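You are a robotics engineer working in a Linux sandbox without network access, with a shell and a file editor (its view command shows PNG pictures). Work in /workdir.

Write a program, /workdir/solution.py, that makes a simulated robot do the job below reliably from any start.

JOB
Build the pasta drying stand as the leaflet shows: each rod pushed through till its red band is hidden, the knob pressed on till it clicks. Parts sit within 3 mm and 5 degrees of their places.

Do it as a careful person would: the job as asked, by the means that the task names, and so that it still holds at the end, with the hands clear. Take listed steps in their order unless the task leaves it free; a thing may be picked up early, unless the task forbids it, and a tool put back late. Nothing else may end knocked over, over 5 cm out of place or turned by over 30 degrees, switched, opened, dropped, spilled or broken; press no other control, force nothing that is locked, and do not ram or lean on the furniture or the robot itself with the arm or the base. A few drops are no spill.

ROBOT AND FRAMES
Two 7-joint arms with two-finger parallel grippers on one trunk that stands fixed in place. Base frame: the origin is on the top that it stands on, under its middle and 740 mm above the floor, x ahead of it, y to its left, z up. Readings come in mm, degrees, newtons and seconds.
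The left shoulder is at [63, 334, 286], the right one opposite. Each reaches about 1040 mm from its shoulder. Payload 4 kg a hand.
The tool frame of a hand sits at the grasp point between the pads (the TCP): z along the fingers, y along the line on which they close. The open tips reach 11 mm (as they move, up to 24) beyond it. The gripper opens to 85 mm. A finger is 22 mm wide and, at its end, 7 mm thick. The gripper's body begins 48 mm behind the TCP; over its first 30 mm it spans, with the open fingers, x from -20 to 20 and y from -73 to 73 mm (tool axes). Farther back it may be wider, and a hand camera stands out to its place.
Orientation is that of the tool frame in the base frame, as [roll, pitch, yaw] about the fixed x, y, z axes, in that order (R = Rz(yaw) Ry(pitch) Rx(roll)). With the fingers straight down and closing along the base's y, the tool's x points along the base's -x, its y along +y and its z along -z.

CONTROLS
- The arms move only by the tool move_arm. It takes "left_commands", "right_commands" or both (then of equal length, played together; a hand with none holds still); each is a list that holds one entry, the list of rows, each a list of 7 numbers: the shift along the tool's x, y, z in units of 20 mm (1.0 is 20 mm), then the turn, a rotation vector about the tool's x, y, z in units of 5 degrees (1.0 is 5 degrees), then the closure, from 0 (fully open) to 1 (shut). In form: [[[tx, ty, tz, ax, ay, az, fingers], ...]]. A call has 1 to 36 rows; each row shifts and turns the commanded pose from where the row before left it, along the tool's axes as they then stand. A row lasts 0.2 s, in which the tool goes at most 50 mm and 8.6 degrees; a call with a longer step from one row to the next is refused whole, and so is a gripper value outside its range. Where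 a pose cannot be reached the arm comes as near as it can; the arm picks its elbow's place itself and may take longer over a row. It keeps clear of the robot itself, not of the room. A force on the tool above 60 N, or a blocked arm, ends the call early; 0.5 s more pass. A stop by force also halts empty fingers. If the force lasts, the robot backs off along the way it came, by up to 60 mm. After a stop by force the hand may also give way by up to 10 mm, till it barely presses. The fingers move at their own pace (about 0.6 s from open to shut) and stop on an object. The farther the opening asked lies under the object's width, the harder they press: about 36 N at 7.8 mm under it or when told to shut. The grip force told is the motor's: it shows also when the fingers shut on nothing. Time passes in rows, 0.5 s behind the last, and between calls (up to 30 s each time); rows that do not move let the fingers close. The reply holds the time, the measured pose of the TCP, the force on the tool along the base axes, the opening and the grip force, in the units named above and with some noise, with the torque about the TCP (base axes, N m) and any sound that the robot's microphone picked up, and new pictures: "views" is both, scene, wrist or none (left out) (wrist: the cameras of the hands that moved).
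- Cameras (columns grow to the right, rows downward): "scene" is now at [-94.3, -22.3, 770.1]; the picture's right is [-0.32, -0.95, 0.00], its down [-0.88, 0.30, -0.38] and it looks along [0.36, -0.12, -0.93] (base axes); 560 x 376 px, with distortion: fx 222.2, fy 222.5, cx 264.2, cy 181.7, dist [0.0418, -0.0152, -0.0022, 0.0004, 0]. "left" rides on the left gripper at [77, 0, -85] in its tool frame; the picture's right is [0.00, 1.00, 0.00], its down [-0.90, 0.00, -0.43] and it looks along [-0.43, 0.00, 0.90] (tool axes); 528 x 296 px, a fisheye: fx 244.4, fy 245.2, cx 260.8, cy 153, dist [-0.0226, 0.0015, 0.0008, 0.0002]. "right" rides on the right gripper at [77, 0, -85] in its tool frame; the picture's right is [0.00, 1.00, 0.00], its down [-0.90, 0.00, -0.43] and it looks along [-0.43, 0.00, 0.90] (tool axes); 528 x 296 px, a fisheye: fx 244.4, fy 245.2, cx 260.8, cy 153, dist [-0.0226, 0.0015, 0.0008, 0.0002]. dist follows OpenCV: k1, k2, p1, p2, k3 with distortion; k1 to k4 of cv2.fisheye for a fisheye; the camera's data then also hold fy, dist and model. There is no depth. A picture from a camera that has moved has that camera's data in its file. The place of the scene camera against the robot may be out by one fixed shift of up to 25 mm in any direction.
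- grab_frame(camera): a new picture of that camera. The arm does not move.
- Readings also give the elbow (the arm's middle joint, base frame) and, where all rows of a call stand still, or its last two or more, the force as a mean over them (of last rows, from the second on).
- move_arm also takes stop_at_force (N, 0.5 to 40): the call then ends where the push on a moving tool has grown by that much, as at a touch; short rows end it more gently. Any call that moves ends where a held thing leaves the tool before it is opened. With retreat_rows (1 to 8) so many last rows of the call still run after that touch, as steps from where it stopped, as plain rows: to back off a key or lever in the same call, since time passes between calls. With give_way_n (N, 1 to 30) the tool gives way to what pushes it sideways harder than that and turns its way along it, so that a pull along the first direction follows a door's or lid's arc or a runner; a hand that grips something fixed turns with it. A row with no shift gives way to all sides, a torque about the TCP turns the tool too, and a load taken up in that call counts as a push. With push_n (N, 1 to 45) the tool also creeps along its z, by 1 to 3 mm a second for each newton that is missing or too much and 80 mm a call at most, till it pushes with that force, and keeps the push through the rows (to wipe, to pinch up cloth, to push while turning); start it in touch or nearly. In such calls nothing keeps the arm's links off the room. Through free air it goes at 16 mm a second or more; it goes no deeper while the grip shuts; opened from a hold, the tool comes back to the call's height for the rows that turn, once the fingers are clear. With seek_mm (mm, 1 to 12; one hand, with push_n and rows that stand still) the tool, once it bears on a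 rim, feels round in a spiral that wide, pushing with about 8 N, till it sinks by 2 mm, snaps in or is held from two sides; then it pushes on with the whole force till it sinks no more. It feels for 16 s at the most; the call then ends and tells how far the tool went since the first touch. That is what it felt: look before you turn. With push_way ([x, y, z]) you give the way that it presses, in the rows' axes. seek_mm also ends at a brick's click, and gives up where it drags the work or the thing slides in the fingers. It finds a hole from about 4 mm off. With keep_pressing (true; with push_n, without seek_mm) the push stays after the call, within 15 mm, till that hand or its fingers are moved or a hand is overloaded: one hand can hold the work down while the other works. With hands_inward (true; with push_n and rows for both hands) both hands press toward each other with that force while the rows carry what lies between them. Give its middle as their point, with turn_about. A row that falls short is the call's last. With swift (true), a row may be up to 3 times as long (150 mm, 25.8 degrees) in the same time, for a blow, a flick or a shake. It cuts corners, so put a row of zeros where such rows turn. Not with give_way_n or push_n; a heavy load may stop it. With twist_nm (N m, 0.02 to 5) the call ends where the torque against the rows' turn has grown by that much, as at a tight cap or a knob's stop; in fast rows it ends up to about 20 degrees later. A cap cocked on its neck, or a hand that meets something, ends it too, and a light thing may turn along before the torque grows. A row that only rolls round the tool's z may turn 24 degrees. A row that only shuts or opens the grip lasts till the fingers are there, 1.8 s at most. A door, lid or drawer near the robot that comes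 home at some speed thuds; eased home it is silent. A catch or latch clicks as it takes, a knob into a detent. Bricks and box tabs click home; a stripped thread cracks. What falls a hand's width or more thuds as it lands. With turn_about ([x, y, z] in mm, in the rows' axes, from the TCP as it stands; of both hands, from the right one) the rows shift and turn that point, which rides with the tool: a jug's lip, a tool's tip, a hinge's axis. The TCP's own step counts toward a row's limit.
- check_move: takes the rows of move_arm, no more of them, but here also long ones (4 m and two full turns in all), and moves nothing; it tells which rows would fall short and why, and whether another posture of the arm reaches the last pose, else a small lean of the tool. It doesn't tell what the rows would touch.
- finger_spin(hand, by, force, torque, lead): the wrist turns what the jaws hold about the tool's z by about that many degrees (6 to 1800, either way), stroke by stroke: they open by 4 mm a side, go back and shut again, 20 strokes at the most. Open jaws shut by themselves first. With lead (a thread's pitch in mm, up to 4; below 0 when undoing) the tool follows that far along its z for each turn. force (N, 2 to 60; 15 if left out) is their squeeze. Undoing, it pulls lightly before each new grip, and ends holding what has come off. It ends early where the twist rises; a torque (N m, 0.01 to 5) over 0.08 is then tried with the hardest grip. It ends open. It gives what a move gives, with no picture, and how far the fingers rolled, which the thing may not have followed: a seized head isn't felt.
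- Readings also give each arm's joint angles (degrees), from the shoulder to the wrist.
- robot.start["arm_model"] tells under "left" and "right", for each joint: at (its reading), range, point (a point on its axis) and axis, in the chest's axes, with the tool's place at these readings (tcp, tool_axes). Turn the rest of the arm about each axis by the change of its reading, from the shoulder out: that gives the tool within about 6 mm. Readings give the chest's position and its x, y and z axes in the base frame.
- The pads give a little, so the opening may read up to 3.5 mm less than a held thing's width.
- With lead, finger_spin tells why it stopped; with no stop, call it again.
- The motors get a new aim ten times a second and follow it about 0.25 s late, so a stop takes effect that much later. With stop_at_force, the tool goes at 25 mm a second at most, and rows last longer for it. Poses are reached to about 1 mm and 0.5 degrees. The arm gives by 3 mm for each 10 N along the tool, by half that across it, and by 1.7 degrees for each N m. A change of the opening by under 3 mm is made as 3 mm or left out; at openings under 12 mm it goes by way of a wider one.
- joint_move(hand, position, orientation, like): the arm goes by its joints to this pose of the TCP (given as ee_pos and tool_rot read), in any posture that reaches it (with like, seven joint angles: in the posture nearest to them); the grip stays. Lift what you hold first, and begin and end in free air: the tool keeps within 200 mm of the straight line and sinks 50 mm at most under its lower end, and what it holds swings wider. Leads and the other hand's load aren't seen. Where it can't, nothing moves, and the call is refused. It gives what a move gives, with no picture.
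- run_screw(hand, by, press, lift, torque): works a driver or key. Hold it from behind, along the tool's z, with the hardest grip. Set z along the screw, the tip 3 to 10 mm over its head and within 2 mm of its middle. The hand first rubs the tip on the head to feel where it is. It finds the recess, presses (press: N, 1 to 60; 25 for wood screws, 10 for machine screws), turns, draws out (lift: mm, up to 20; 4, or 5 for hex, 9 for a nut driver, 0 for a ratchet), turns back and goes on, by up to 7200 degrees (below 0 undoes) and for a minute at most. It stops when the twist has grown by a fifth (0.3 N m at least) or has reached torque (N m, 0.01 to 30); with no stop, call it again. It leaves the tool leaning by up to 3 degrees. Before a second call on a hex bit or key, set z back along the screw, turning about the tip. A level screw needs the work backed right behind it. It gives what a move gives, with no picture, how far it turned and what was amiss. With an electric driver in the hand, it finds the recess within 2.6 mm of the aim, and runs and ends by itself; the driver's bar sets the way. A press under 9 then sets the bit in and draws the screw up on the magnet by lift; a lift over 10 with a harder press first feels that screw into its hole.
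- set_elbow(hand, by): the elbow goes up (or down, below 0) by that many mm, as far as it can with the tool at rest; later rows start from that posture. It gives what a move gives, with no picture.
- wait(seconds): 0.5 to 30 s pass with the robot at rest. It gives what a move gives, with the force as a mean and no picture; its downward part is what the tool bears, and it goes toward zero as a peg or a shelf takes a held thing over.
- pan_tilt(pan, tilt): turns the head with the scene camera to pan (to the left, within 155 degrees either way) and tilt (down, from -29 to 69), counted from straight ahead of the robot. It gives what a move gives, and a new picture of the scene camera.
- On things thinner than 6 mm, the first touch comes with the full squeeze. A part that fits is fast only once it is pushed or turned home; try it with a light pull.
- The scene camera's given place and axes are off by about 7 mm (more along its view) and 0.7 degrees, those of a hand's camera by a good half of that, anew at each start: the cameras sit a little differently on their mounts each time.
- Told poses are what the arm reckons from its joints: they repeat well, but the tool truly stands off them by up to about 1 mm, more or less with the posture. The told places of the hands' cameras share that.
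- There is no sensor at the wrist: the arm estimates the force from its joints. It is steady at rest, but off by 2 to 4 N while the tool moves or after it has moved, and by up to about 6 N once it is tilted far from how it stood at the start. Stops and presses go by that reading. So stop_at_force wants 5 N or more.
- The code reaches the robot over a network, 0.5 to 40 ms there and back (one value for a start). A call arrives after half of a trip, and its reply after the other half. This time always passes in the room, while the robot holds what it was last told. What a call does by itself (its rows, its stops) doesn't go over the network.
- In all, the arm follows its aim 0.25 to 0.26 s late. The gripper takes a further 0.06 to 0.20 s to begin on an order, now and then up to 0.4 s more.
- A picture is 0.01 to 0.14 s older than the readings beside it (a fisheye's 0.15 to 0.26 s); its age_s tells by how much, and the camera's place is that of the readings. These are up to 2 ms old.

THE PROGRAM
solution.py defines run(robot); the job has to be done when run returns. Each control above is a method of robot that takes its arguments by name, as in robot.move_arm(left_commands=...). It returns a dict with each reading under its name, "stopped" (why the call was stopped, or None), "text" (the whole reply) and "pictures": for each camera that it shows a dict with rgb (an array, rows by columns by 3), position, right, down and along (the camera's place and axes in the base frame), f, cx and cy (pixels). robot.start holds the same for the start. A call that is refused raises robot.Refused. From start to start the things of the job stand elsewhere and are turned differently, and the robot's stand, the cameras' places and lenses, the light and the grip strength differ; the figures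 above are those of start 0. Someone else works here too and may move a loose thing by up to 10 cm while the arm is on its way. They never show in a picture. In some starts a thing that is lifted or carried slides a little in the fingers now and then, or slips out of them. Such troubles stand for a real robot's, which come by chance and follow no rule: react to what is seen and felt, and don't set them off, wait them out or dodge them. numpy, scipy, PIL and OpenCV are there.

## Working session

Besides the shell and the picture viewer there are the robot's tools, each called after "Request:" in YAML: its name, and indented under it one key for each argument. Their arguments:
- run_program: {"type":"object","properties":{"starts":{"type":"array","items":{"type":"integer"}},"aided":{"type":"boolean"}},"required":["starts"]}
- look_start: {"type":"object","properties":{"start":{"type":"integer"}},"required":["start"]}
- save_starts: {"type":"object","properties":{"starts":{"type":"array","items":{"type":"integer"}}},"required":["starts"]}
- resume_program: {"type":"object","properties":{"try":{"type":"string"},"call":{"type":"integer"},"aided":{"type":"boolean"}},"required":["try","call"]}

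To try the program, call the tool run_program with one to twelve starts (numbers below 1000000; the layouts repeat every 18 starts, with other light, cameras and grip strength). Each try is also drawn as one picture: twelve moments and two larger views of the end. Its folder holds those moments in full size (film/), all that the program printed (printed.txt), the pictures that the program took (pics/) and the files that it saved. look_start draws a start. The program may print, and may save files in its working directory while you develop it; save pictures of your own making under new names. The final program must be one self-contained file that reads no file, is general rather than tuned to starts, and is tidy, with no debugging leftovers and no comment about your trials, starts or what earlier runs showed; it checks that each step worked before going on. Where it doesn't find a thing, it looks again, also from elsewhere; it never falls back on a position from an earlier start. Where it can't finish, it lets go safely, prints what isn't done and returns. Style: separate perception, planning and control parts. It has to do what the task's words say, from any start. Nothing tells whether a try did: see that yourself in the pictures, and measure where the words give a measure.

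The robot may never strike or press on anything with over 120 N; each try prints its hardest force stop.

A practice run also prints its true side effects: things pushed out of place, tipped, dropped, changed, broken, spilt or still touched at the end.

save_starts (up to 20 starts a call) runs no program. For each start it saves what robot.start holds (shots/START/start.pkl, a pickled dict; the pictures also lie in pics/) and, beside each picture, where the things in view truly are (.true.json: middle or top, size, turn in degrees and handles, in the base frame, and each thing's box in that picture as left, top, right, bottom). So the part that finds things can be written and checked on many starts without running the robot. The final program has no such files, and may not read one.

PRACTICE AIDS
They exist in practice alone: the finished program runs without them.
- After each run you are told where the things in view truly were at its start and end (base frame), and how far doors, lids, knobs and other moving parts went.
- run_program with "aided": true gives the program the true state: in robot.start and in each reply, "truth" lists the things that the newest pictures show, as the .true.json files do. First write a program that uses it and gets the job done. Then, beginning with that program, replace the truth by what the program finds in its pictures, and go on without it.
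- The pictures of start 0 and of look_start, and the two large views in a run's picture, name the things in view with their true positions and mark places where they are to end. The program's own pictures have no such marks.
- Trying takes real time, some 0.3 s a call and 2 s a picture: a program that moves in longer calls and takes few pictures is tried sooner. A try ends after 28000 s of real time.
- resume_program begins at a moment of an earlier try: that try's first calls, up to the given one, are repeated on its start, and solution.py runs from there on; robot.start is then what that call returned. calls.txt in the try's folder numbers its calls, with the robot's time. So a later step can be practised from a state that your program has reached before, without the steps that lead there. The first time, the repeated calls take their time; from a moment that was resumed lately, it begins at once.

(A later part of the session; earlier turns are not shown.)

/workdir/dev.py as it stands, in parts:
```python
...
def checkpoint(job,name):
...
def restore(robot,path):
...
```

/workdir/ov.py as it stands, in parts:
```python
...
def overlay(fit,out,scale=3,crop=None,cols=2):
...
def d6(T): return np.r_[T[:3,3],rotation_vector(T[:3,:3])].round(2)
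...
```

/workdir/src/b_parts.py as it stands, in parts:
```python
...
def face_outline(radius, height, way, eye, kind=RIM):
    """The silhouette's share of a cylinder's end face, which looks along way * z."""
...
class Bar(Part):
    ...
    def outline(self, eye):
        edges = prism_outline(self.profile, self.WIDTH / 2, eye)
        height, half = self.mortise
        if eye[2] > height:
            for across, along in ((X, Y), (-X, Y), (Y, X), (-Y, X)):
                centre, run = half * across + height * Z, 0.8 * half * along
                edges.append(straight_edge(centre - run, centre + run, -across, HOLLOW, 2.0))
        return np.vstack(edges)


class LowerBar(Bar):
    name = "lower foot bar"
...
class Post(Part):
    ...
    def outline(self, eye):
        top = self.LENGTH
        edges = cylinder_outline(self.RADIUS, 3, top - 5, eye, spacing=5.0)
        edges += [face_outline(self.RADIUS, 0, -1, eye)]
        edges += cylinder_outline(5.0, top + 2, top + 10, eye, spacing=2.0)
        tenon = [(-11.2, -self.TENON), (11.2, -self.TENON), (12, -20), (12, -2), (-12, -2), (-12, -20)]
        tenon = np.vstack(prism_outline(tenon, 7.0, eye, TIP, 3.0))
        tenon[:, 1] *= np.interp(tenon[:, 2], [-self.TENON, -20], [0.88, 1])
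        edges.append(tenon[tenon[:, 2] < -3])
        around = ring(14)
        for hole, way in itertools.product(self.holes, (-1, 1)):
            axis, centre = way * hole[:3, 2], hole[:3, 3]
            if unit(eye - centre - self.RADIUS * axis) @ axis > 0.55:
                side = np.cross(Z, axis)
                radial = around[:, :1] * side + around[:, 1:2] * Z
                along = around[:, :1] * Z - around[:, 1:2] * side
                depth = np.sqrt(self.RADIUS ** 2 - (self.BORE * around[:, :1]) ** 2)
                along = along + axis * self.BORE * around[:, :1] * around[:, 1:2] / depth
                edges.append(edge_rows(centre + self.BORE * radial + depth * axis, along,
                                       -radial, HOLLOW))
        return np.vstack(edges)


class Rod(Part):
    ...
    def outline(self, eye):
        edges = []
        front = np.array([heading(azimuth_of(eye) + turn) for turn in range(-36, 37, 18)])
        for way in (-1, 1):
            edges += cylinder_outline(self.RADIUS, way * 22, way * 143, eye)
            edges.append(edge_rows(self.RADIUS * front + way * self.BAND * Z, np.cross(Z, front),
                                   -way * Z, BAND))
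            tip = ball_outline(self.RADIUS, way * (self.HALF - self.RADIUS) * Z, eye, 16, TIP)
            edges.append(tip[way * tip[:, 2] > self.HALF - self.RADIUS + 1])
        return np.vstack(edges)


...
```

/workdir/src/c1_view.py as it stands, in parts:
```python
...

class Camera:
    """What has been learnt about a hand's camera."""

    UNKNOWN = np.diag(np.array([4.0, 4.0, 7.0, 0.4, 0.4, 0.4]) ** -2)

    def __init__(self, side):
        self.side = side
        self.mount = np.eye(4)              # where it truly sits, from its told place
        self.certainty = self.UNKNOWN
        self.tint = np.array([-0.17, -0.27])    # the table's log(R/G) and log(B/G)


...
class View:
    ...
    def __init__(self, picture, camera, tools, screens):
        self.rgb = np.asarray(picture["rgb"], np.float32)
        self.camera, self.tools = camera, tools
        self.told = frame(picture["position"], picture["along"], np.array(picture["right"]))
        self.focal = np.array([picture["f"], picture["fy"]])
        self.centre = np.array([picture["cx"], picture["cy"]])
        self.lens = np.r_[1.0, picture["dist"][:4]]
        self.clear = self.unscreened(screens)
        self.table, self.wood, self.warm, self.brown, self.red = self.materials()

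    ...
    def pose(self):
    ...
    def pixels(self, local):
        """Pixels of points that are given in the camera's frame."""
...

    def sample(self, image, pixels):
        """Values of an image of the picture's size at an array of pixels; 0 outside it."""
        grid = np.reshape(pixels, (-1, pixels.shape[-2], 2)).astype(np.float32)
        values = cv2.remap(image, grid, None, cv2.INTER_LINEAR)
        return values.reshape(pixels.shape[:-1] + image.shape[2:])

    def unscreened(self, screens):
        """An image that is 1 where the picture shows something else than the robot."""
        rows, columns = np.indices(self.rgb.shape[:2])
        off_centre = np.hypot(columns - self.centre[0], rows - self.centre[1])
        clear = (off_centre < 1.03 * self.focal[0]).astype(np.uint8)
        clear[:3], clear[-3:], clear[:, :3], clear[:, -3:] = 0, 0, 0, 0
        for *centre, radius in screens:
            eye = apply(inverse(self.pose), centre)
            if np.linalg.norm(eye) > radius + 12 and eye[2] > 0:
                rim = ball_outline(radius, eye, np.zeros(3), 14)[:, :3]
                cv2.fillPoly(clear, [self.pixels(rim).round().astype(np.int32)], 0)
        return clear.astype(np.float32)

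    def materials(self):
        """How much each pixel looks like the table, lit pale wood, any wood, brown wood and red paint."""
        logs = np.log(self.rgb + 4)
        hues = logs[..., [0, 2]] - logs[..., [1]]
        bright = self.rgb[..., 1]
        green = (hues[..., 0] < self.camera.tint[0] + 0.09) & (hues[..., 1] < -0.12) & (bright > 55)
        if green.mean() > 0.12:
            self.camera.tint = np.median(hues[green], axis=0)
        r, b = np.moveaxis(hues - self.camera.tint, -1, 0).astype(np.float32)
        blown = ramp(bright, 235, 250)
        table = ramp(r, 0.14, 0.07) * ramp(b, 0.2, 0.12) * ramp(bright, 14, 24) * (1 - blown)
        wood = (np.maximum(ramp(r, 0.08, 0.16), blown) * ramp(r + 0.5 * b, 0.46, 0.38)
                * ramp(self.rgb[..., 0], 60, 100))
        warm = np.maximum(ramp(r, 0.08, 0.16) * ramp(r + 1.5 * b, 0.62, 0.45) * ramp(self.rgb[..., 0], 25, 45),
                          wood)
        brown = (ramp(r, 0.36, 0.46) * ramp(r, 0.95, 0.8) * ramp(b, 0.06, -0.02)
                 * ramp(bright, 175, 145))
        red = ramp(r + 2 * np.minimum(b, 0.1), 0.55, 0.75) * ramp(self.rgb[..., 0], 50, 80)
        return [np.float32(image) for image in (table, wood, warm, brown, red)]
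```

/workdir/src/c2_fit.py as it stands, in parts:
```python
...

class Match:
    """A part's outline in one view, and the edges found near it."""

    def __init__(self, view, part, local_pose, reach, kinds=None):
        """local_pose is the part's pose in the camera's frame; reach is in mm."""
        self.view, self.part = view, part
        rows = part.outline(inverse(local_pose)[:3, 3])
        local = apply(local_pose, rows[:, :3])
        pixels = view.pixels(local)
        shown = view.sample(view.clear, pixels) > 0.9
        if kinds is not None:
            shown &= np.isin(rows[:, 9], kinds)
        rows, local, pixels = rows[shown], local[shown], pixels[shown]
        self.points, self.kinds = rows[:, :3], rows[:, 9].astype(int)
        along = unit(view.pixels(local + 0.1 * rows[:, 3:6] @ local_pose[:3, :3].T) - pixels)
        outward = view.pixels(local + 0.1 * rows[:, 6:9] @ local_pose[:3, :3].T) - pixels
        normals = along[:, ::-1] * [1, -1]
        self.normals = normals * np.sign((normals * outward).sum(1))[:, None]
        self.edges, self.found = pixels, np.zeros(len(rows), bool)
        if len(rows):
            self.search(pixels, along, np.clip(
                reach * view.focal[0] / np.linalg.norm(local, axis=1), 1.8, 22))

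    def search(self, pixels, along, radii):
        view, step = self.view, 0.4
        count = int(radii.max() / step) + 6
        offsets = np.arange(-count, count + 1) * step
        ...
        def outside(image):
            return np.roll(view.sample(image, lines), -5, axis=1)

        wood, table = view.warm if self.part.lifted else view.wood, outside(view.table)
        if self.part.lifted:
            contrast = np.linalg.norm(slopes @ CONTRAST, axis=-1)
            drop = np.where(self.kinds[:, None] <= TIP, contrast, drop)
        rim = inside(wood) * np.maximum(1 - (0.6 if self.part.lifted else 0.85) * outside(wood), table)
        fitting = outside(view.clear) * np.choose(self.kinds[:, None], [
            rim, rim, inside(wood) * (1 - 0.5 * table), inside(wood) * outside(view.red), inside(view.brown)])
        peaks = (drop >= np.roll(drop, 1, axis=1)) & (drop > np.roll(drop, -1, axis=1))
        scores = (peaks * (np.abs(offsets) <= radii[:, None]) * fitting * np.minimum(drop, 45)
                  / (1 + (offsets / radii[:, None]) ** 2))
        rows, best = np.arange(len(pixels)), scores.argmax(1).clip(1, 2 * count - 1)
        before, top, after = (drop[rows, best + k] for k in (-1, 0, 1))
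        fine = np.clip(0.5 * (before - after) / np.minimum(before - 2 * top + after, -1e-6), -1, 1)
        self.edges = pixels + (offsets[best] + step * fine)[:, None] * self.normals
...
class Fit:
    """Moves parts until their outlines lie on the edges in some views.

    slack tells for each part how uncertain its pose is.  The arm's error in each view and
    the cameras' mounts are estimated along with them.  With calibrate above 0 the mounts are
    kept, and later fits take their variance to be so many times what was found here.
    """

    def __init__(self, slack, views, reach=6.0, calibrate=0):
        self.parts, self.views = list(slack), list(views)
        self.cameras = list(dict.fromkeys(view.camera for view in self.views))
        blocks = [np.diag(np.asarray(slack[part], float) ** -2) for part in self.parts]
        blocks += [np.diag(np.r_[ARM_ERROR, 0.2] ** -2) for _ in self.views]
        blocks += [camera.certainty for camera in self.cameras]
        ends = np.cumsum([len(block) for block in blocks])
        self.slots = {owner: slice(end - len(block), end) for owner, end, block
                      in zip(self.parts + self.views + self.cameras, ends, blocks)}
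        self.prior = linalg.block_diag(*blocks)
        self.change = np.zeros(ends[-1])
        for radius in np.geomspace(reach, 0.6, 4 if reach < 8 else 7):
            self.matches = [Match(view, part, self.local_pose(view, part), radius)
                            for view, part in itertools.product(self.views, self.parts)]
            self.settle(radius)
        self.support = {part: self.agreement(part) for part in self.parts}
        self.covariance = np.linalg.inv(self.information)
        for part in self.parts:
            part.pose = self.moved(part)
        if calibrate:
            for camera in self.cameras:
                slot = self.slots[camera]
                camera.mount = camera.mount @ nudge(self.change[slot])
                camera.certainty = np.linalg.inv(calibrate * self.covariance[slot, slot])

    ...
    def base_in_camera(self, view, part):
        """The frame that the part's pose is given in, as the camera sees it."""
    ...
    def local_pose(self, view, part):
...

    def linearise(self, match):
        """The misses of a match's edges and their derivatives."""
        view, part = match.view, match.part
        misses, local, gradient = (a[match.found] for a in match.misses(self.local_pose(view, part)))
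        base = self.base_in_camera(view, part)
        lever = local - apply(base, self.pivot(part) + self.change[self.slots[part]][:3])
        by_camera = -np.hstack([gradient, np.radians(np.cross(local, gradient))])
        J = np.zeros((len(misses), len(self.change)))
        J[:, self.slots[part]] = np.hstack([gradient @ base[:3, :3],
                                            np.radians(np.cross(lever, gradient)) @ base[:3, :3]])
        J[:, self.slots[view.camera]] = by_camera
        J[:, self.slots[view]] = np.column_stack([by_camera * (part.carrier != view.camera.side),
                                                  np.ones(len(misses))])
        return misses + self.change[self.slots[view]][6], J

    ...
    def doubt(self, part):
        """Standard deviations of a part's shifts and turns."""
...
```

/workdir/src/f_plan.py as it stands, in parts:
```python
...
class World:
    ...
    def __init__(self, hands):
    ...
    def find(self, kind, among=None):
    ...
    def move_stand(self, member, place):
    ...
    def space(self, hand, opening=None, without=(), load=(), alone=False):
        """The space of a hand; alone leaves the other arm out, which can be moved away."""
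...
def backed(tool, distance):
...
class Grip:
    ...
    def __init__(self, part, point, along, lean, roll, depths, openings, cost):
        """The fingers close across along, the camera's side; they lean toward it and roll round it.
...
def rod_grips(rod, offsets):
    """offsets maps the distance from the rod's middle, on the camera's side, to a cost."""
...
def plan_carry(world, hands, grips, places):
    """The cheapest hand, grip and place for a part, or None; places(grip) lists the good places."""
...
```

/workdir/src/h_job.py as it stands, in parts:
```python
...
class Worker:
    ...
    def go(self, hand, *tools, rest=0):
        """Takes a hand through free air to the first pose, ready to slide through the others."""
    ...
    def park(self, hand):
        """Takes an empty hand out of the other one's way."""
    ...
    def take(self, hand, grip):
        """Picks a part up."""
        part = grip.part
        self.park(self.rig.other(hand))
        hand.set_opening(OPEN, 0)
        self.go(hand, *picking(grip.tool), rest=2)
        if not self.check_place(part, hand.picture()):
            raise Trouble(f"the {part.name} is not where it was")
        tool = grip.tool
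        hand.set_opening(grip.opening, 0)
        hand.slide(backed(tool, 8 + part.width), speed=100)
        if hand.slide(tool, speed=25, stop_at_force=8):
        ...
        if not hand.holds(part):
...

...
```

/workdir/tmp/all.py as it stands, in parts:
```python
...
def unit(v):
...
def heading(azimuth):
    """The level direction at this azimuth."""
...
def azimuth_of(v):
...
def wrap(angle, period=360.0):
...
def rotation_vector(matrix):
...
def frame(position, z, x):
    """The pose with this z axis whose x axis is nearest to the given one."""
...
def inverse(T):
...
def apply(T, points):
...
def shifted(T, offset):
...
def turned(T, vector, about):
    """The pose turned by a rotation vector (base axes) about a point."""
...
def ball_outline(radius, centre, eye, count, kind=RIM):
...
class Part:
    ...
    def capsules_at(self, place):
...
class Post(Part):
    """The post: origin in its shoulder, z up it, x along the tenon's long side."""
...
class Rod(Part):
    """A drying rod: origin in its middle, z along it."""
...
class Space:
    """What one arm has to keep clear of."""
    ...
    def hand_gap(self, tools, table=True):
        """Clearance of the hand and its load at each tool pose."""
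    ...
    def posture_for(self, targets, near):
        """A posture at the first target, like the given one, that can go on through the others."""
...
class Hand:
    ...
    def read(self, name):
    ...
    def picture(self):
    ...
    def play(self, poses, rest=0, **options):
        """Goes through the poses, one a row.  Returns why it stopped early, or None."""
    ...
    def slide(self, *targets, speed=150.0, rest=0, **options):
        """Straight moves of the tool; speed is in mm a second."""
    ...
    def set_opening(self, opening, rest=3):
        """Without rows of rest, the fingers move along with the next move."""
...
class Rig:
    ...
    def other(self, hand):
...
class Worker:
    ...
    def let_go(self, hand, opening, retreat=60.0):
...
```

View /workdir/tmp/m.png

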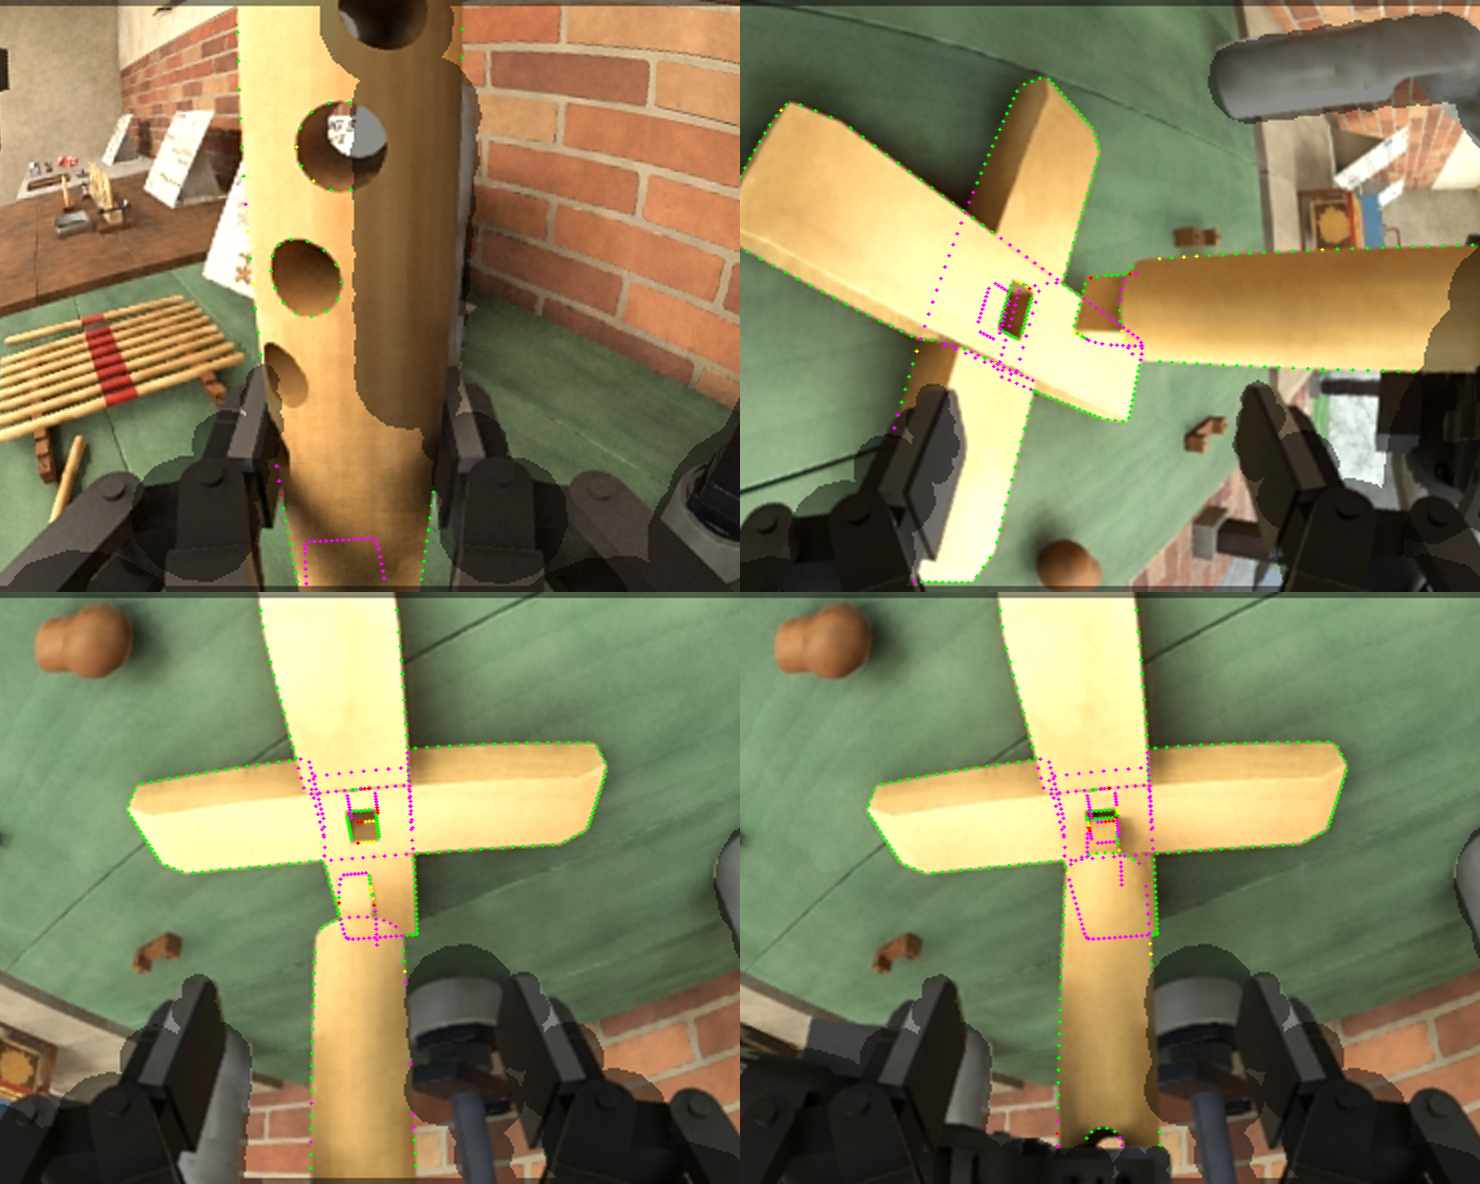

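```bash
cd /workdir && python3 - <<'EOF'
p='src/c1_view.py'; s=open(p).read()
old=s[s.index("    def unscreened("):s.index("    def materials(")]
new='''    def free_depth(self, screens):
        """For each pixel, how far the camera sees before the robot is in the way."""
        rows, columns = np.indices(self.rgb.shape[:2])
        off_centre = np.hypot(columns - self.centre[0], rows - self.centre[1])
        depth = np.full(self.rgb.shape[:2], FAR, np.float32)
        centres = apply(inverse(self.pose), screens[:, :3])
        distances = np.linalg.norm(centres, axis=1)
        for i in np.argsort(screens[:, 3] - distances):
            if distances[i] > screens[i, 3] + 12 and centres[i, 2] > 0:
                rim = ball_outline(screens[i, 3], centres[i], np.zeros(3), 14)[:, :3]
                cv2.fillPoly(depth, [self.pixels(rim).round().astype(np.int32)],
                             distances[i] - screens[i, 3])
        depth[off_centre > 1.03 * self.focal[0]] = 0
        depth[:3], depth[-3:], depth[:, :3], depth[:, -3:] = 0, 0, 0, 0
        return depth

'''
s=s.replace(old,new)
s=s.replace("        self.clear = self.unscreened(screens)\n","        self.depth = self.free_depth(screens)\n        self.clear = np.float32(self.depth == FAR)\n")
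s=s.replace("class Camera:","FAR = 5000.0\n\n\nclass Camera:")
s=s.replace('''    def sample(self, image, pixels):''','''    def sample(self, image, pixels, how=cv2.INTER_LINEAR):''').replace("grid, None, cv2.INTER_LINEAR)","grid, None, how)")
open(p,'w').write(s)
p='src/c2_fit.py'; s=open(p).read()
s=s.replace("        shown = view.sample(view.clear, pixels) > 0.9\n","        shown = view.sample(view.depth, pixels, cv2.INTER_NEAREST) > np.linalg.norm(local, axis=1)\n        shown &= ~hidden(local, blinds)\n")
s=s.replace('''    def __init__(self, view, part, local_pose, reach, kinds=None):
        """local_pose is the part's pose in the camera's frame; reach is in mm."""''','''    def __init__(self, view, part, local_pose, reach, blinds):
        """The part's pose and the capsules that may hide it are in the camera's frame."""''')
s=s.replace('''        if kinds is not None:
            shown &= np.isin(rows[:, 9], kinds)
''','')
s=s.replace('''            self.search(pixels, along, np.clip(
                reach * view.focal[0] / np.linalg.norm(local, axis=1), 1.8, 22))

    def search(self, pixels, along, radii):
        view, step = self.view, 0.4
''','''            self.search(pixels, along, np.linalg.norm(local, axis=1), reach)

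    def search(self, pixels, along, distances, reach):
        """Looks across the outline for edges, up to reach mm to either side."""
        view, step = self.view, 0.4
        radii = np.clip(reach * view.focal[0] / distances, 1.8, 22)
''')
s=s.replace("        fitting = outside(view.clear) * np.choose","        fitting = (outside(view.depth) > distances[:, None]) * np.choose")
s=s.replace('''class Match:''','''def hidden(points, capsules):
    """Which points a camera at the origin cannot see behind these capsules."""
    result = np.zeros(len(points), bool)
    for capsule in capsules:
        start, run, radius = capsule[:3], capsule[3:6] - capsule[:3], capsule[6]
        rays = unit(points)
        across = run - (rays @ run)[:, None] * rays
        share = np.clip(-(across @ start) / ((across * across).sum(1) + 1e-9), 0, 1)
        nearest = start + share[:, None] * run
        depth = (nearest * rays).sum(1)
        gap = np.linalg.norm(nearest - depth[:, None] * rays, axis=1)
        entry = depth - np.sqrt(np.maximum(radius ** 2 - gap ** 2, 0))
        result |= (gap < radius + 0.5) & (depth > 0) & (entry < np.linalg.norm(points, axis=1) - 3)
    return result


class Match:''')
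s=s.replace('''    def __init__(self, slack, views, reach=6.0, calibrate=0):
''','''    def __init__(self, slack, views, reach=6.0, calibrate=0, among=()):
''')
s=s.replace('''            self.matches = [Match(view, part, self.local_pose(view, part), radius)
''','''            self.matches = [Match(view, part, self.local_pose(view, part), radius,
                                  self.blinds(view, [other for other in among if other is not part]))
''')
s=s.replace('''    def linearise(self, match):''','''    def blinds(self, view, parts):
        """The capsules of these parts in a camera's frame."""
        return [capsule for part in parts for capsule in part.capsules_at(
            self.local_pose(view, part) if part in self.slots else self.base_in_camera(view, part) @ part.pose)]

    def linearise(self, match):''')
s=s.replace("kept, and later fits take their variance to be so many times what was found here.","kept, and later fits take their variance to be so many times what was found here.\n    among are the parts that may hide others.")
open(p,'w').write(s)
p='src/h_job.py'; s=open(p).read()
s=s.replace("        self.park(self.rig.other(hand))\n","        if self.rig.other(hand).closure < 0.5:\n            self.park(self.rig.other(hand))\n")
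open(p,'w').write(s)
EOF
cat >> src/f_plan.py <<'EOF'


def entry_azimuth(world):
    """The side of the stand from which the right hand pushes the rods in."""
    return azimuth_of(world.hands[1].chain.shoulder - world.site) + 75


def post_holds(post, hole, entry):
    """Tool poses that steady the post above a hole, with the camera on it; the best first."""
    options = []
    for aside, tilt, rise, back in itertools.product((45, 35, 25, 15, -25, -35), (40, 48, 56), (45, 30), (6, 12)):
        height = min(hole[2, 3] + rise, Post.LENGTH - 8)
        way = np.cos(np.radians(tilt)) * heading(entry + 180 - aside) + np.sin(np.radians(tilt)) * Z
        tool = backed(frame(apply(post.pose, height * Z), -way, -Z), back)
        options.append((0.3 * abs(aside - 45) + 0.4 * tilt - 0.5 * rise + back, tool))
    return [tool for _, tool in sorted(options, key=lambda option: option[0])]


def choose_hold(world, hand, post, hole, entry, turn):
    """The tool pose, before the stand is turned by turn, that leaves the rod's way free."""
    centre = post.pose[:3, 3]
    seat = apply(post.pose, hole[:3, 3])
    way = np.r_[seat + 330 * heading(entry - turn), seat - 155 * heading(entry - turn), Rod.RADIUS]
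    stand = np.vstack([way, *(part.capsules_at(part.pose) for part in world.built if part is not post)])
    free = world.space(hand, alone=True, without=world.built)
    for tool in post_holds(post, hole, entry - turn):
        gaps = [Space(hand.chain, stand, world.ground, opening).hand_gap([tool, backed(tool, 25)]).min()
                for opening in (post.width, 58)]
        path = [backed(tool, 60), tool, *(turned(tool, share * turn * Z, centre) for share in (0.5, 1))]
        if min(gaps) > 3.5 and free.hand_gap(path).min() > 10 and free.posture_for(path, hand.joints) is not None:
            return path
    return None
EOF
cat > src/j_rods.py <<'EOF'

    def steady_post(self, index):
        world, hand = self.world, self.left
        post, hole = world.find(Post), Post.holes[index]
        entry = entry_azimuth(world)
        turn = wrap(entry - azimuth_of((post.pose @ hole)[:3, 2]), 180)
        path = choose_hold(world, hand, post, hole, entry, turn)
        print("hold", index, "turn", turn, path[1][:3, 3], path[1][:3, 2])
        hand.set_opening(58, 0)
        self.go(hand, *path, rest=2)
        self.views = [hand.picture()]
        before = post.pose
        seen = copy.copy(post)
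        fit = Fit({seen: [4, 4, 1, 0.3, 0.3, 4]}, self.views, 6.0, among=world.built[3:])
        print("post", seen.centre - post.centre, rotation_vector(seen.pose[:3, :3] @ before[:3, :3].T), fit.support[seen].T.tolist(), fit.doubt(seen))
        world.move_stand(post, seen.pose)
        tool = shifted(path[1], seen.pose[:3, 3] - before[:3, 3])
        turn = wrap(entry - azimuth_of((post.pose @ hole)[:3, 2]), 180)
        hand.slide(backed(tool, 25), speed=80)
        print(hand.slide(tool, speed=25, stop_at_force=8))
        hand.set_opening(post.width - 11, 4)
        print("held", hand.opening, hand.force)
        hold = inverse(hand.pose) @ post.pose
        steps = 1 + int(abs(turn) / 2.5)
        print(hand.play([turned(tool, turn * Z * (i + 1) / steps, post.pose[:3, 3]) for i in range(steps)], rest=2), hand.force, hand.read("torque"))
        world.move_stand(post, hand.pose @ hold)
        self.views.append(hand.picture())
        seen = copy.copy(post)
        fit = Fit({seen: [2, 2, 1, 0.5, 0.5, 4]}, self.views[-1:], 4.0, among=world.built[3:])
        print("post", seen.centre - post.centre, rotation_vector(seen.pose[:3, :3] @ post.pose[:3, :3].T), fit.support[seen].T.tolist(), fit.doubt(seen))
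        world.move_stand(post, seen.pose)

    def rod_seat(self, index, rod):
        """The pose of the carried rod in its hole that keeps the hand upright."""
        hole = self.world.find(Post).pose @ Post.holes[index]
        outward = hole[:3, 2] * np.sign(hole[:3, 2] @ heading(entry_azimuth(self.world)))
        in_hand = frame(rod.pose[:3, 3], rod.pose[:3, 2] * np.sign(rod.pose[0, 2]), -Z)
        return frame(hole[:3, 3], outward, Z) @ inverse(in_hand), outward

    def fetch_rod(self, index):
        world, hand = self.world, self.right
        rods = [part for part in world.loose if isinstance(part, Rod)]
        grips = [grip for rod in rods for grip in rod_grips(rod, {128: 0, 115: 6})]
        hand, grip, _ = plan_carry(world, [hand], grips, lambda hand, grip: [None])
        print("rod", grip.part.centre, grip.cost, grip.opening, grip.tool[:3, 3])
        self.take(hand, grip)

    def present_rod(self, index):
        world, hand = self.world, self.right
        rod, post = hand.part, world.find(Post)
        tool, outward = self.rod_seat(index, rod)
        start = shifted(tool, 190 * outward)
        self.go(hand, shifted(start, 50 * Z + 25 * outward), start, tool, rest=2)
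        self.views = [self.left.picture()]
        hand.slide(shifted(start, 10 * outward), speed=80, rest=2)
        self.views.append(self.left.picture())
        self.views.append(self.right.picture())
EOF
cat > solution.py <<'EOF'
exec(open('/workdir/dev.py').read())
def run(robot):
    job=restore(robot,f'/workdir/runs/015_start2/a.pkl'); w=job.world; L,R=job.hands
    for p in w.built:
        p.pose=frame(np.r_[294,-93.3,30 if isinstance(p,Post) else 0],Z,p.pose[:3,0])
    job.park(R)
    job.steady_post(0); checkpoint(job,'a')
    job.fetch_rod(0)
    job.present_rod(0)
    checkpoint(job,'b')
EOF
python3 -c "exec(open('dev.py').read())"; tail -1 runs/015_start2/calls.txt
```

```text
94 187.9 s grab_frame
```

Request:
resume_program:
  try: "015_start2"
  call: 94

```text
start 2: the program ran to its end; ended at 230 s after 23 calls; force stops 0; side effects: ps post is still touched; ps rod is still touched; picture: runs/016_start2/film.png
truly, at the start (base frame, mm): lower foot bar middle [248.0, -190.0, 15.0], turned 75.0 degrees; upper foot bar middle [216.0, 62.0, 15.0], turned 170.0 degrees; drilled post middle [319.0, 162.0, 27.0], turned 90.0 degrees; drying rod middle [325.0, -657.0, 18.0], turned 180.0 degrees; drying rod middle [325.0, -626.0, 18.0], turned -180.0 degrees; drying rod middle [325.0, -597.0, 18.0], turned -180.0 degrees; drying rod middle [325.0, -568.0, 18.0], turned -180.0 degrees; drying rod middle [325.0, -541.0, 18.0], turned 180.0 degrees; drying rod middle [325.0, -512.0, 18.0], turned 180.0 degrees; drying rod middle [325.0, -483.0, 18.0], turned 180.0 degrees; drying rod middle [326.0, -734.0, 6.0], turned -6.0 degrees; drying rod middle [440.0, -312.0, 6.0], turned 67.0 degrees; acorn knob middle [455.0, -64.0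, 17.0], turned 45.0 degrees; leaflet middle [-26.0, -618.0, 133.0], turned 103.0 degrees
truly, at the end (base frame, mm): lower foot bar middle [293.0, -94.0, 15.0], turned -58.0 degrees; upper foot bar middle [293.0, -94.0, 15.0], turned 32.0 degrees; drilled post middle [294.0, -94.0, 174.0], turned 121.0 degrees; drying rod middle [325.0, -657.0, 18.0], turned 180.0 degrees; drying rod middle [325.0, -626.0, 18.0], turned -180.0 degrees; drying rod middle [325.0, -597.0, 18.0], turned -180.0 degrees; drying rod middle [325.0, -568.0, 18.0], turned -180.0 degrees; drying rod middle [325.0, -541.0, 18.0], turned 180.0 degrees; drying rod middle [325.0, -511.0, 18.0], turned 180.0 degrees; drying rod middle [394.0, -268.0, 150.0], turned 120.0 degrees; drying rod middle [326.0, -734.0, 6.0], turned -6.0 degrees; drying rod middle [440.0, -312.0, 6.0], turned 67.0 degrees; acorn knob middle [455.0, -64.0, 17.0], turned 45.0 degrees
travel right 2 [-22.15  15.22   0.05  97.72  -0.02  67.06   0.22] [-42.7  17.4 -26.9  96.8   8.4  67.9  -8.6] None 190.7
hold 0 turn -29.97280281200827 [292.78 -88.87 201.36] [ 0.2  -0.74 -0.64]
travel left 4 [ 42.52   6.35   0.1  141.2   63.67 -27.1  141.11] [  4.4   9.6 -42.6 140.   54.7 -20.1 150.8] None 205.0
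swing left [ 42.52   6.35   0.1  141.2   63.67 -27.1  141.11] [ 40.9   6.2  -2.  141.1  63.3 -26.4 141.2] None
post [-0.14 -0.46  0.41] [0.07 0.03 2.23] [[98.0, 0.0, 28.0, 0.0, 0.0], [84.0, 0.0, 28.0, 0.0, 0.0]] [1.1  1.21 0.77 0.24 0.18 0.43]
None
held 37.7 [-0.3  0.4  0.7]
None [-0.7  1.5  0.3] [ 0.02 -0.15  0.28]
post [-0.41 -0.64 -0.  ] [-0.04 -0.03 -0.02] [[68.0, 0.0, 0.0, 0.0, 0.0], [50.0, 0.0, 0.0, 0.0, 0.0]] [0.94 1.14 1.   0.31 0.22 3.99]
== checkpoint a time 216.4
rod [ 325.09 -480.68   19.55] 0.0 23 [ 453.09 -480.5    30.64]
travel right 2 [-21.13  28.61   0.   107.17  -0.    44.22  21.22] [-40.7  31.9 -28.1 106.5  19.9  46.4   2.5] None 218.7
check rod [ 0.5 -1.  -0.4] [[62, 7, 0, 10, 0], [62, 7, 0, 10, 0]]
grip rod 11.6 [0.9 0.7 0. ] (0.988253756933039, 0.35135509916035734)
travel right 2 [-34.16  23.9  -35.07 100.19  15.    60.98 -65.68] [-19.9  20.7 -14.8 100.7   5.7  59.6 -56.7] None 228.4
== checkpoint b time 230.2
```

```bash
cd /workdir && cat > t6.py <<'EOF'
exec(open('ov.py').read())
job=restore(None,'runs/016_start2/b.pkl'); w=job.world
post=w.find(Post); rod=job.right.part
V=job.views
b=rod.pose; pb=post.pose
f=Fit({post:[2,2,1,0.5,0.5,2],rod:[3,1.2,3,1,4,0.8]},V,8.0,among=[post,rod])
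print(d6(rod.pose@inverse(b)),f.doubt(rod),f.support[rod].T); print(post.centre-apply(pb,post.middle),d6(post.pose@inverse(pb))[3:],f.doubt(post),f.support[post].T)
print(V[1].tools['right']@rod.pose)
overlay(f,'tmp/m.png',2,None,1)
EOF
python3 t6.py
```

```text
[ 0.09  0.57 -0.39 -0.08  0.19  0.06] [0.88 0.64 1.12 0.99 0.17 0.15] [[180.  17.   0.  20.   0.]
 [150.  10.   0.  16.   0.]]
[ 0.28 -0.16 -0.  ] [-0.04  0.04  0.  ] [0.68 0.86 1.   0.26 0.19 2.  ] [[137.   0.   0.   0.   0.]
 [101.   0.   0.   0.   0.]]
[[   0.     -0.86    0.5   393.54]
 [   0.     -0.5    -0.86 -267.58]
 [   1.      0.     -0.    150.75]
 [   0.      0.      0.      1.  ]]
```

View /workdir/tmp/m.png

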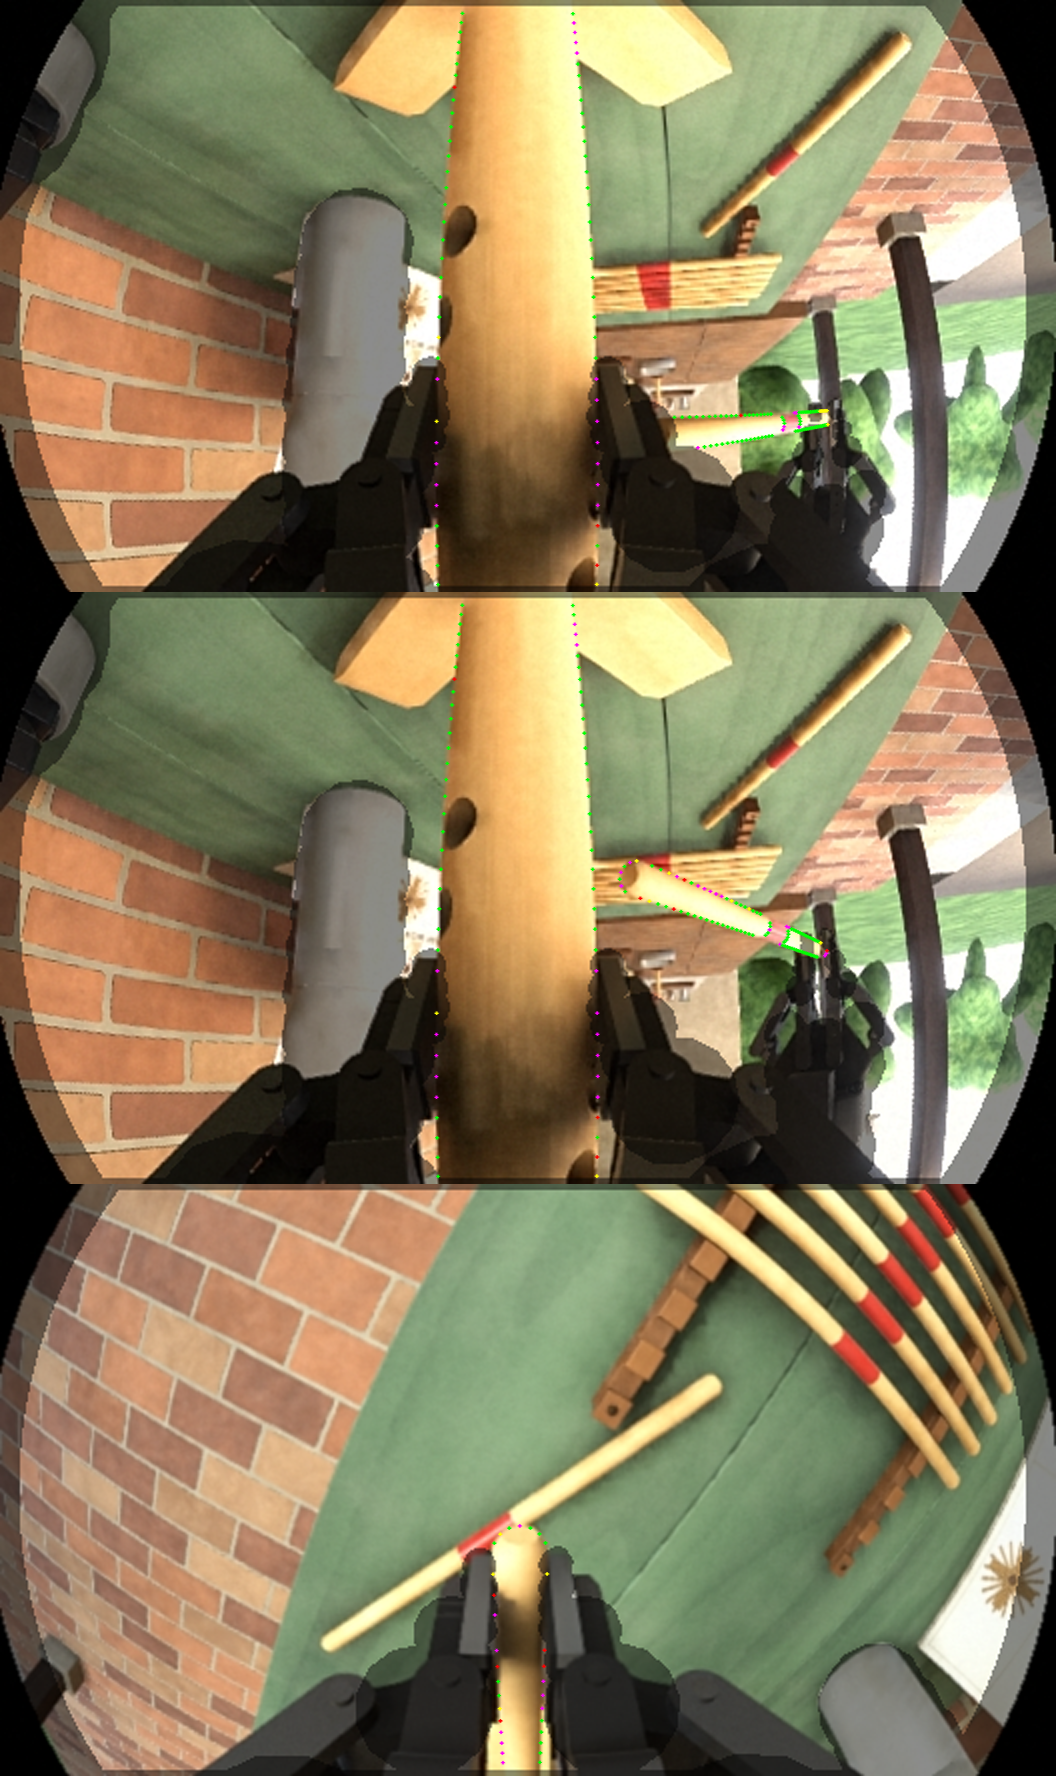

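```bash
cd /workdir && ls runs/016_start2/pics/*.png && python3 - <<'EOF'
import cv2,glob,numpy as np
f=sorted(glob.glob('/workdir/runs/016_start2/pics/*.png'))
a=cv2.imread(f[-2])[115:175,295:365]; b=cv2.imread(f[-1])[155:215,225:295]; 
c=cv2.imread([x for x in f if 'right' in x][-2])
cv2.imwrite('/workdir/tmp/m.png',np.vstack([np.hstack([cv2.resize(x,None,fx=8,fy=8,interpolation=cv2.INTER_CUBIC) for x in (a,b)]),cv2.resize(c,(1120,628),interpolation=cv2.INTER_CUBIC)]))
EOF
```

```text
runs/016_start2/pics/118_right.png
runs/016_start2/pics/125_left.png
runs/016_start2/pics/131_left.png
runs/016_start2/pics/133_right.png
runs/016_start2/pics/141_left.png
runs/016_start2/pics/143_left.png
runs/016_start2/pics/144_right.png
```

View /workdir/tmp/m.png

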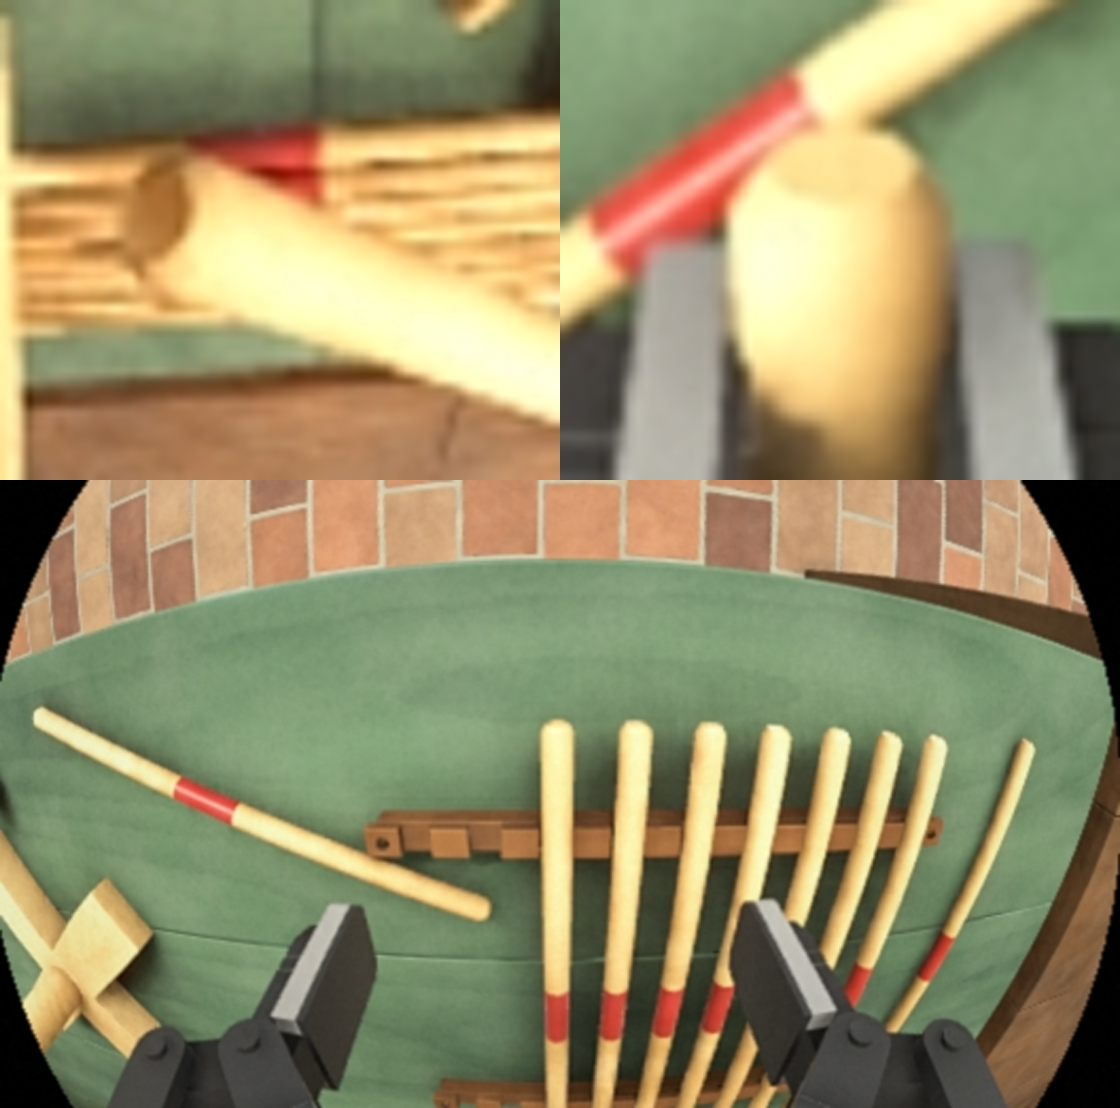

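```bash
cd /workdir && python3 - <<'EOF'
p='src/b_parts.py'; s=open(p).read()
old=s[s.index("            tip = ball_outline(self.RADIUS, way"):s.index("        return np.vstack(edges)\n\n\nclass Knob")]
new='''            end_on = abs(unit(eye - way * self.HALF * Z)[2]) > 0.82
            radius, height = (self.RADIUS, self.HALF - 3.5) if end_on else (3.6, self.HALF)
            edges.append(face_outline(radius, way * height, way, eye, TIP)[2:-2])
'''
s=s.replace(old,new).replace("self.RADIUS * axis) @ axis > 0.55","self.RADIUS * axis) @ axis > 0.5"); open(p,'w').write(s)
EOF
cat >> src/j_rods.py <<'EOF'

    def push_rod(self, index):
        world, hand = self.world, self.right
        rod, post = hand.part, world.find(Post)
        views = self.views[:2]
        for distance in (178, None):
            seen, before = copy.copy(post), rod.pose
            fit = Fit({seen: [2, 2, 1, 0.5, 0.5, 1], rod: [3, 1.2, 3, 1, 4, 0.8]}, views, 8.0, among=[seen, rod] + world.built[3:])
            world.move_stand(post, seen.pose)
            tool, outward = self.rod_seat(index, rod)
            change = rod.pose @ inverse(before)
            print("rod", change[:3, 3], rotation_vector(change[:3, :3]), fit.doubt(rod), fit.support[rod].T.tolist(), fit.support[seen].T.tolist())
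            if distance:
                hand.slide(shifted(tool, distance * outward), speed=40, rest=2)
                views.append(self.left.picture())
        self.views = views
        for distance in (174, 168, 164, 160, 150, 140, 130, 120, 90, 60, 40, 20, 10, 0):
            stopped = hand.slide(shifted(tool, distance * outward), speed=20, stop_at_force=20, rest=2)
            error = inverse(tool) @ hand.pose
            print(distance, stopped, tool[:3, :3].T @ hand.force, tool[:3, :3].T @ hand.read("torque"), tool[:3, :3].T @ self.left.force, error[:3, 3], rotation_vector(error[:3, :3]), self.rig.clicks)
            if stopped:
                break
            if distance in (90, 40, 0):
                self.views.append(self.left.picture())
        self.let_go(hand, 30, 80)
        hand.play([], 2)
        self.views += [self.left.picture(), hand.picture()]
        world.loose.remove(rod)
        world.built.append(rod)
EOF
cat > solution.py <<'EOF'
exec(open('/workdir/dev.py').read())
def run(robot):
    job=restore(robot,f'/workdir/runs/016_start2/b.pkl'); w=job.world; L,R=job.hands
    job.push_rod(0)
    checkpoint(job,'b')
EOF
python3 -c "exec(open('dev.py').read())"; tail -1 runs/016_start2/calls.txt
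```

```text
117 230.3 s grab_frame
```

Request:
resume_program:
  try: "016_start2"
  call: 117

```text
start 2: the program ran to its end; ended at 259 s after 24 calls; force stops 0; side effects: ps post is still touched; picture: runs/017_start2/film.png
truly, at the start (base frame, mm): lower foot bar middle [248.0, -190.0, 15.0], turned 75.0 degrees; upper foot bar middle [216.0, 62.0, 15.0], turned 170.0 degrees; drilled post middle [319.0, 162.0, 27.0], turned 90.0 degrees; drying rod middle [325.0, -657.0, 18.0], turned 180.0 degrees; drying rod middle [325.0, -626.0, 18.0], turned -180.0 degrees; drying rod middle [325.0, -597.0, 18.0], turned -180.0 degrees; drying rod middle [325.0, -568.0, 18.0], turned -180.0 degrees; drying rod middle [325.0, -541.0, 18.0], turned 180.0 degrees; drying rod middle [325.0, -512.0, 18.0], turned 180.0 degrees; drying rod middle [325.0, -483.0, 18.0], turned 180.0 degrees; drying rod middle [326.0, -734.0, 6.0], turned -6.0 degrees; drying rod middle [440.0, -312.0, 6.0], turned 67.0 degrees; acorn knob middle [455.0, -64.0, 17.0], turned 45.0 degrees; leaflet middle [-26.0, -618.0, 133.0], turned 103.0 degrees
truly, at the end (base frame, mm): lower foot bar middle [293.0, -94.0, 15.0], turned -58.0 degrees; upper foot bar middle [293.0, -94.0, 15.0], turned 32.0 degrees; drilled post middle [294.0, -94.0, 174.0], turned 121.0 degrees; drying rod middle [325.0, -657.0, 18.0], turned 180.0 degrees; drying rod middle [325.0, -626.0, 18.0], turned -180.0 degrees; drying rod middle [325.0, -597.0, 18.0], turned -180.0 degrees; drying rod middle [325.0, -568.0, 18.0], turned -180.0 degrees; drying rod middle [325.0, -541.0, 18.0], turned 180.0 degrees; drying rod middle [325.0, -511.0, 18.0], turned 180.0 degrees; drying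 rod middle [289.0, -87.0, 151.0], turned 122.0 degrees; drying rod middle [326.0, -734.0, 6.0], turned -6.0 degrees; drying rod middle [440.0, -312.0, 6.0], turned 67.0 degrees; acorn knob middle [455.0, -64.0, 17.0], turned 45.0 degrees
rod [8.74 1.38 0.2 ] [-0.18  0.12  0.45] [1.21 0.96 1.22 1.   0.18 0.19] [[157.0, 14.0, 0.0, 20.0, 0.0], [143.0, 6.0, 0.0, 6.0, 0.0]] [[136.0, 0.0, 28.0, 0.0, 0.0], [98.0, 0.0, 24.0, 0.0, 0.0]]
rod [1.84 2.   1.4 ] [-0.27 -0.27  0.35] [1.18 0.91 1.1  0.99 0.16 0.17] [[229.0, 23.0, 0.0, 30.0, 0.0], [198.0, 6.0, 0.0, 20.0, 0.0]] [[203.0, 0.0, 42.0, 0.0, 0.0], [152.0, 0.0, 36.0, 0.0, 0.0]]
174 None [ 0.35 -0.38  0.9 ] [ 0.05 -0.24 -0.11] [-1.56 -0.13 -0.29] [174.07   2.74  -0.16] [ 0.3  -0.03 -0.14] 0
168 None [ 0.14  0.55 -0.  ] [ 0.31 -0.23 -0.11] [-1.61 -0.04  0.01] [168.09   2.39   0.47] [ 0.3  -0.13 -0.14] 0
164 None [ 0.12 -0.39 -0.8 ] [ 0.21 -0.22 -0.08] [-1.61 -0.04 -0.09] [164.04   2.52   0.39] [ 0.3  -0.03 -0.14] 0
160 None [ 0.43 -0.32  0.3 ] [ 0.16 -0.13 -0.1 ] [-1.44  0.06 -0.09] [160.04   2.55   0.41] [ 0.3  -0.03 -0.14] 0
150 None [ 1.03 -1.13 -0.1 ] [-0.02 -0.15 -0.08] [-1.58  0.1  -0.09] [150.5    2.86   0.16] [ 0.3  -0.03 -0.04] 0
140 None [ 0.19 -1.29  0.1 ] [-0.17 -0.1   0.01] [-1.44  0.06  0.11] [140.49   2.42   0.21] [ 0.3  -0.13 -0.14] 0
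130 None [ 0.48  0.17 -0.2 ] [ 0.14 -0.11 -0.05] [-1.44  0.06  0.01] [130.46   2.78   0.25] [ 0.3  -0.03 -0.04] 0
120 None [1.17 0.   0.49] [-0.04 -0.32 -0.1 ] [-1.39 -0.02  0.01] [120.97   2.42   0.4 ] [ 0.3  -0.13 -0.14] 0
90 None [0.59 0.   0.8 ] [ 0.04 -0.07  0.09] [-1.49  0.15  0.31] [91.24  1.73  0.04] [ 0.3  -0.13 -0.14] 0
60 None [0.45 0.62 1.8 ] [ 0.15 -0.02 -0.19] [-1.34 -0.11  0.01] [60.92  1.04  0.39] [ 0.29 -0.03 -0.24] 0
40 None [-0.43  0.91  1.2 ] [ 0.05  0.15 -0.31] [-1.4  -0.38  0.31] [41.25  0.72  0.48] [ 0.3  -0.03 -0.14] 0
20 None [1.02 1.43 1.9 ] [-0.12 -0.11 -0.17] [-1.38 -1.19  0.31] [21.34  0.01  0.47] [ 0.19 -0.03 -0.34] 0
10 None [0.07 1.44 1.2 ] [-0.02  0.05 -0.18] [-1.45 -0.88  0.11] [11.    0.3   0.22] [ 0.19 -0.03 -0.24] 0
0 None [0.54 3.36 1.6 ] [ 0.08  0.08 -0.21] [-1.47 -1.24  0.21] [1.53 0.31 0.27] [ 0.2   0.17 -0.34] 0
== checkpoint b time 259.0
```

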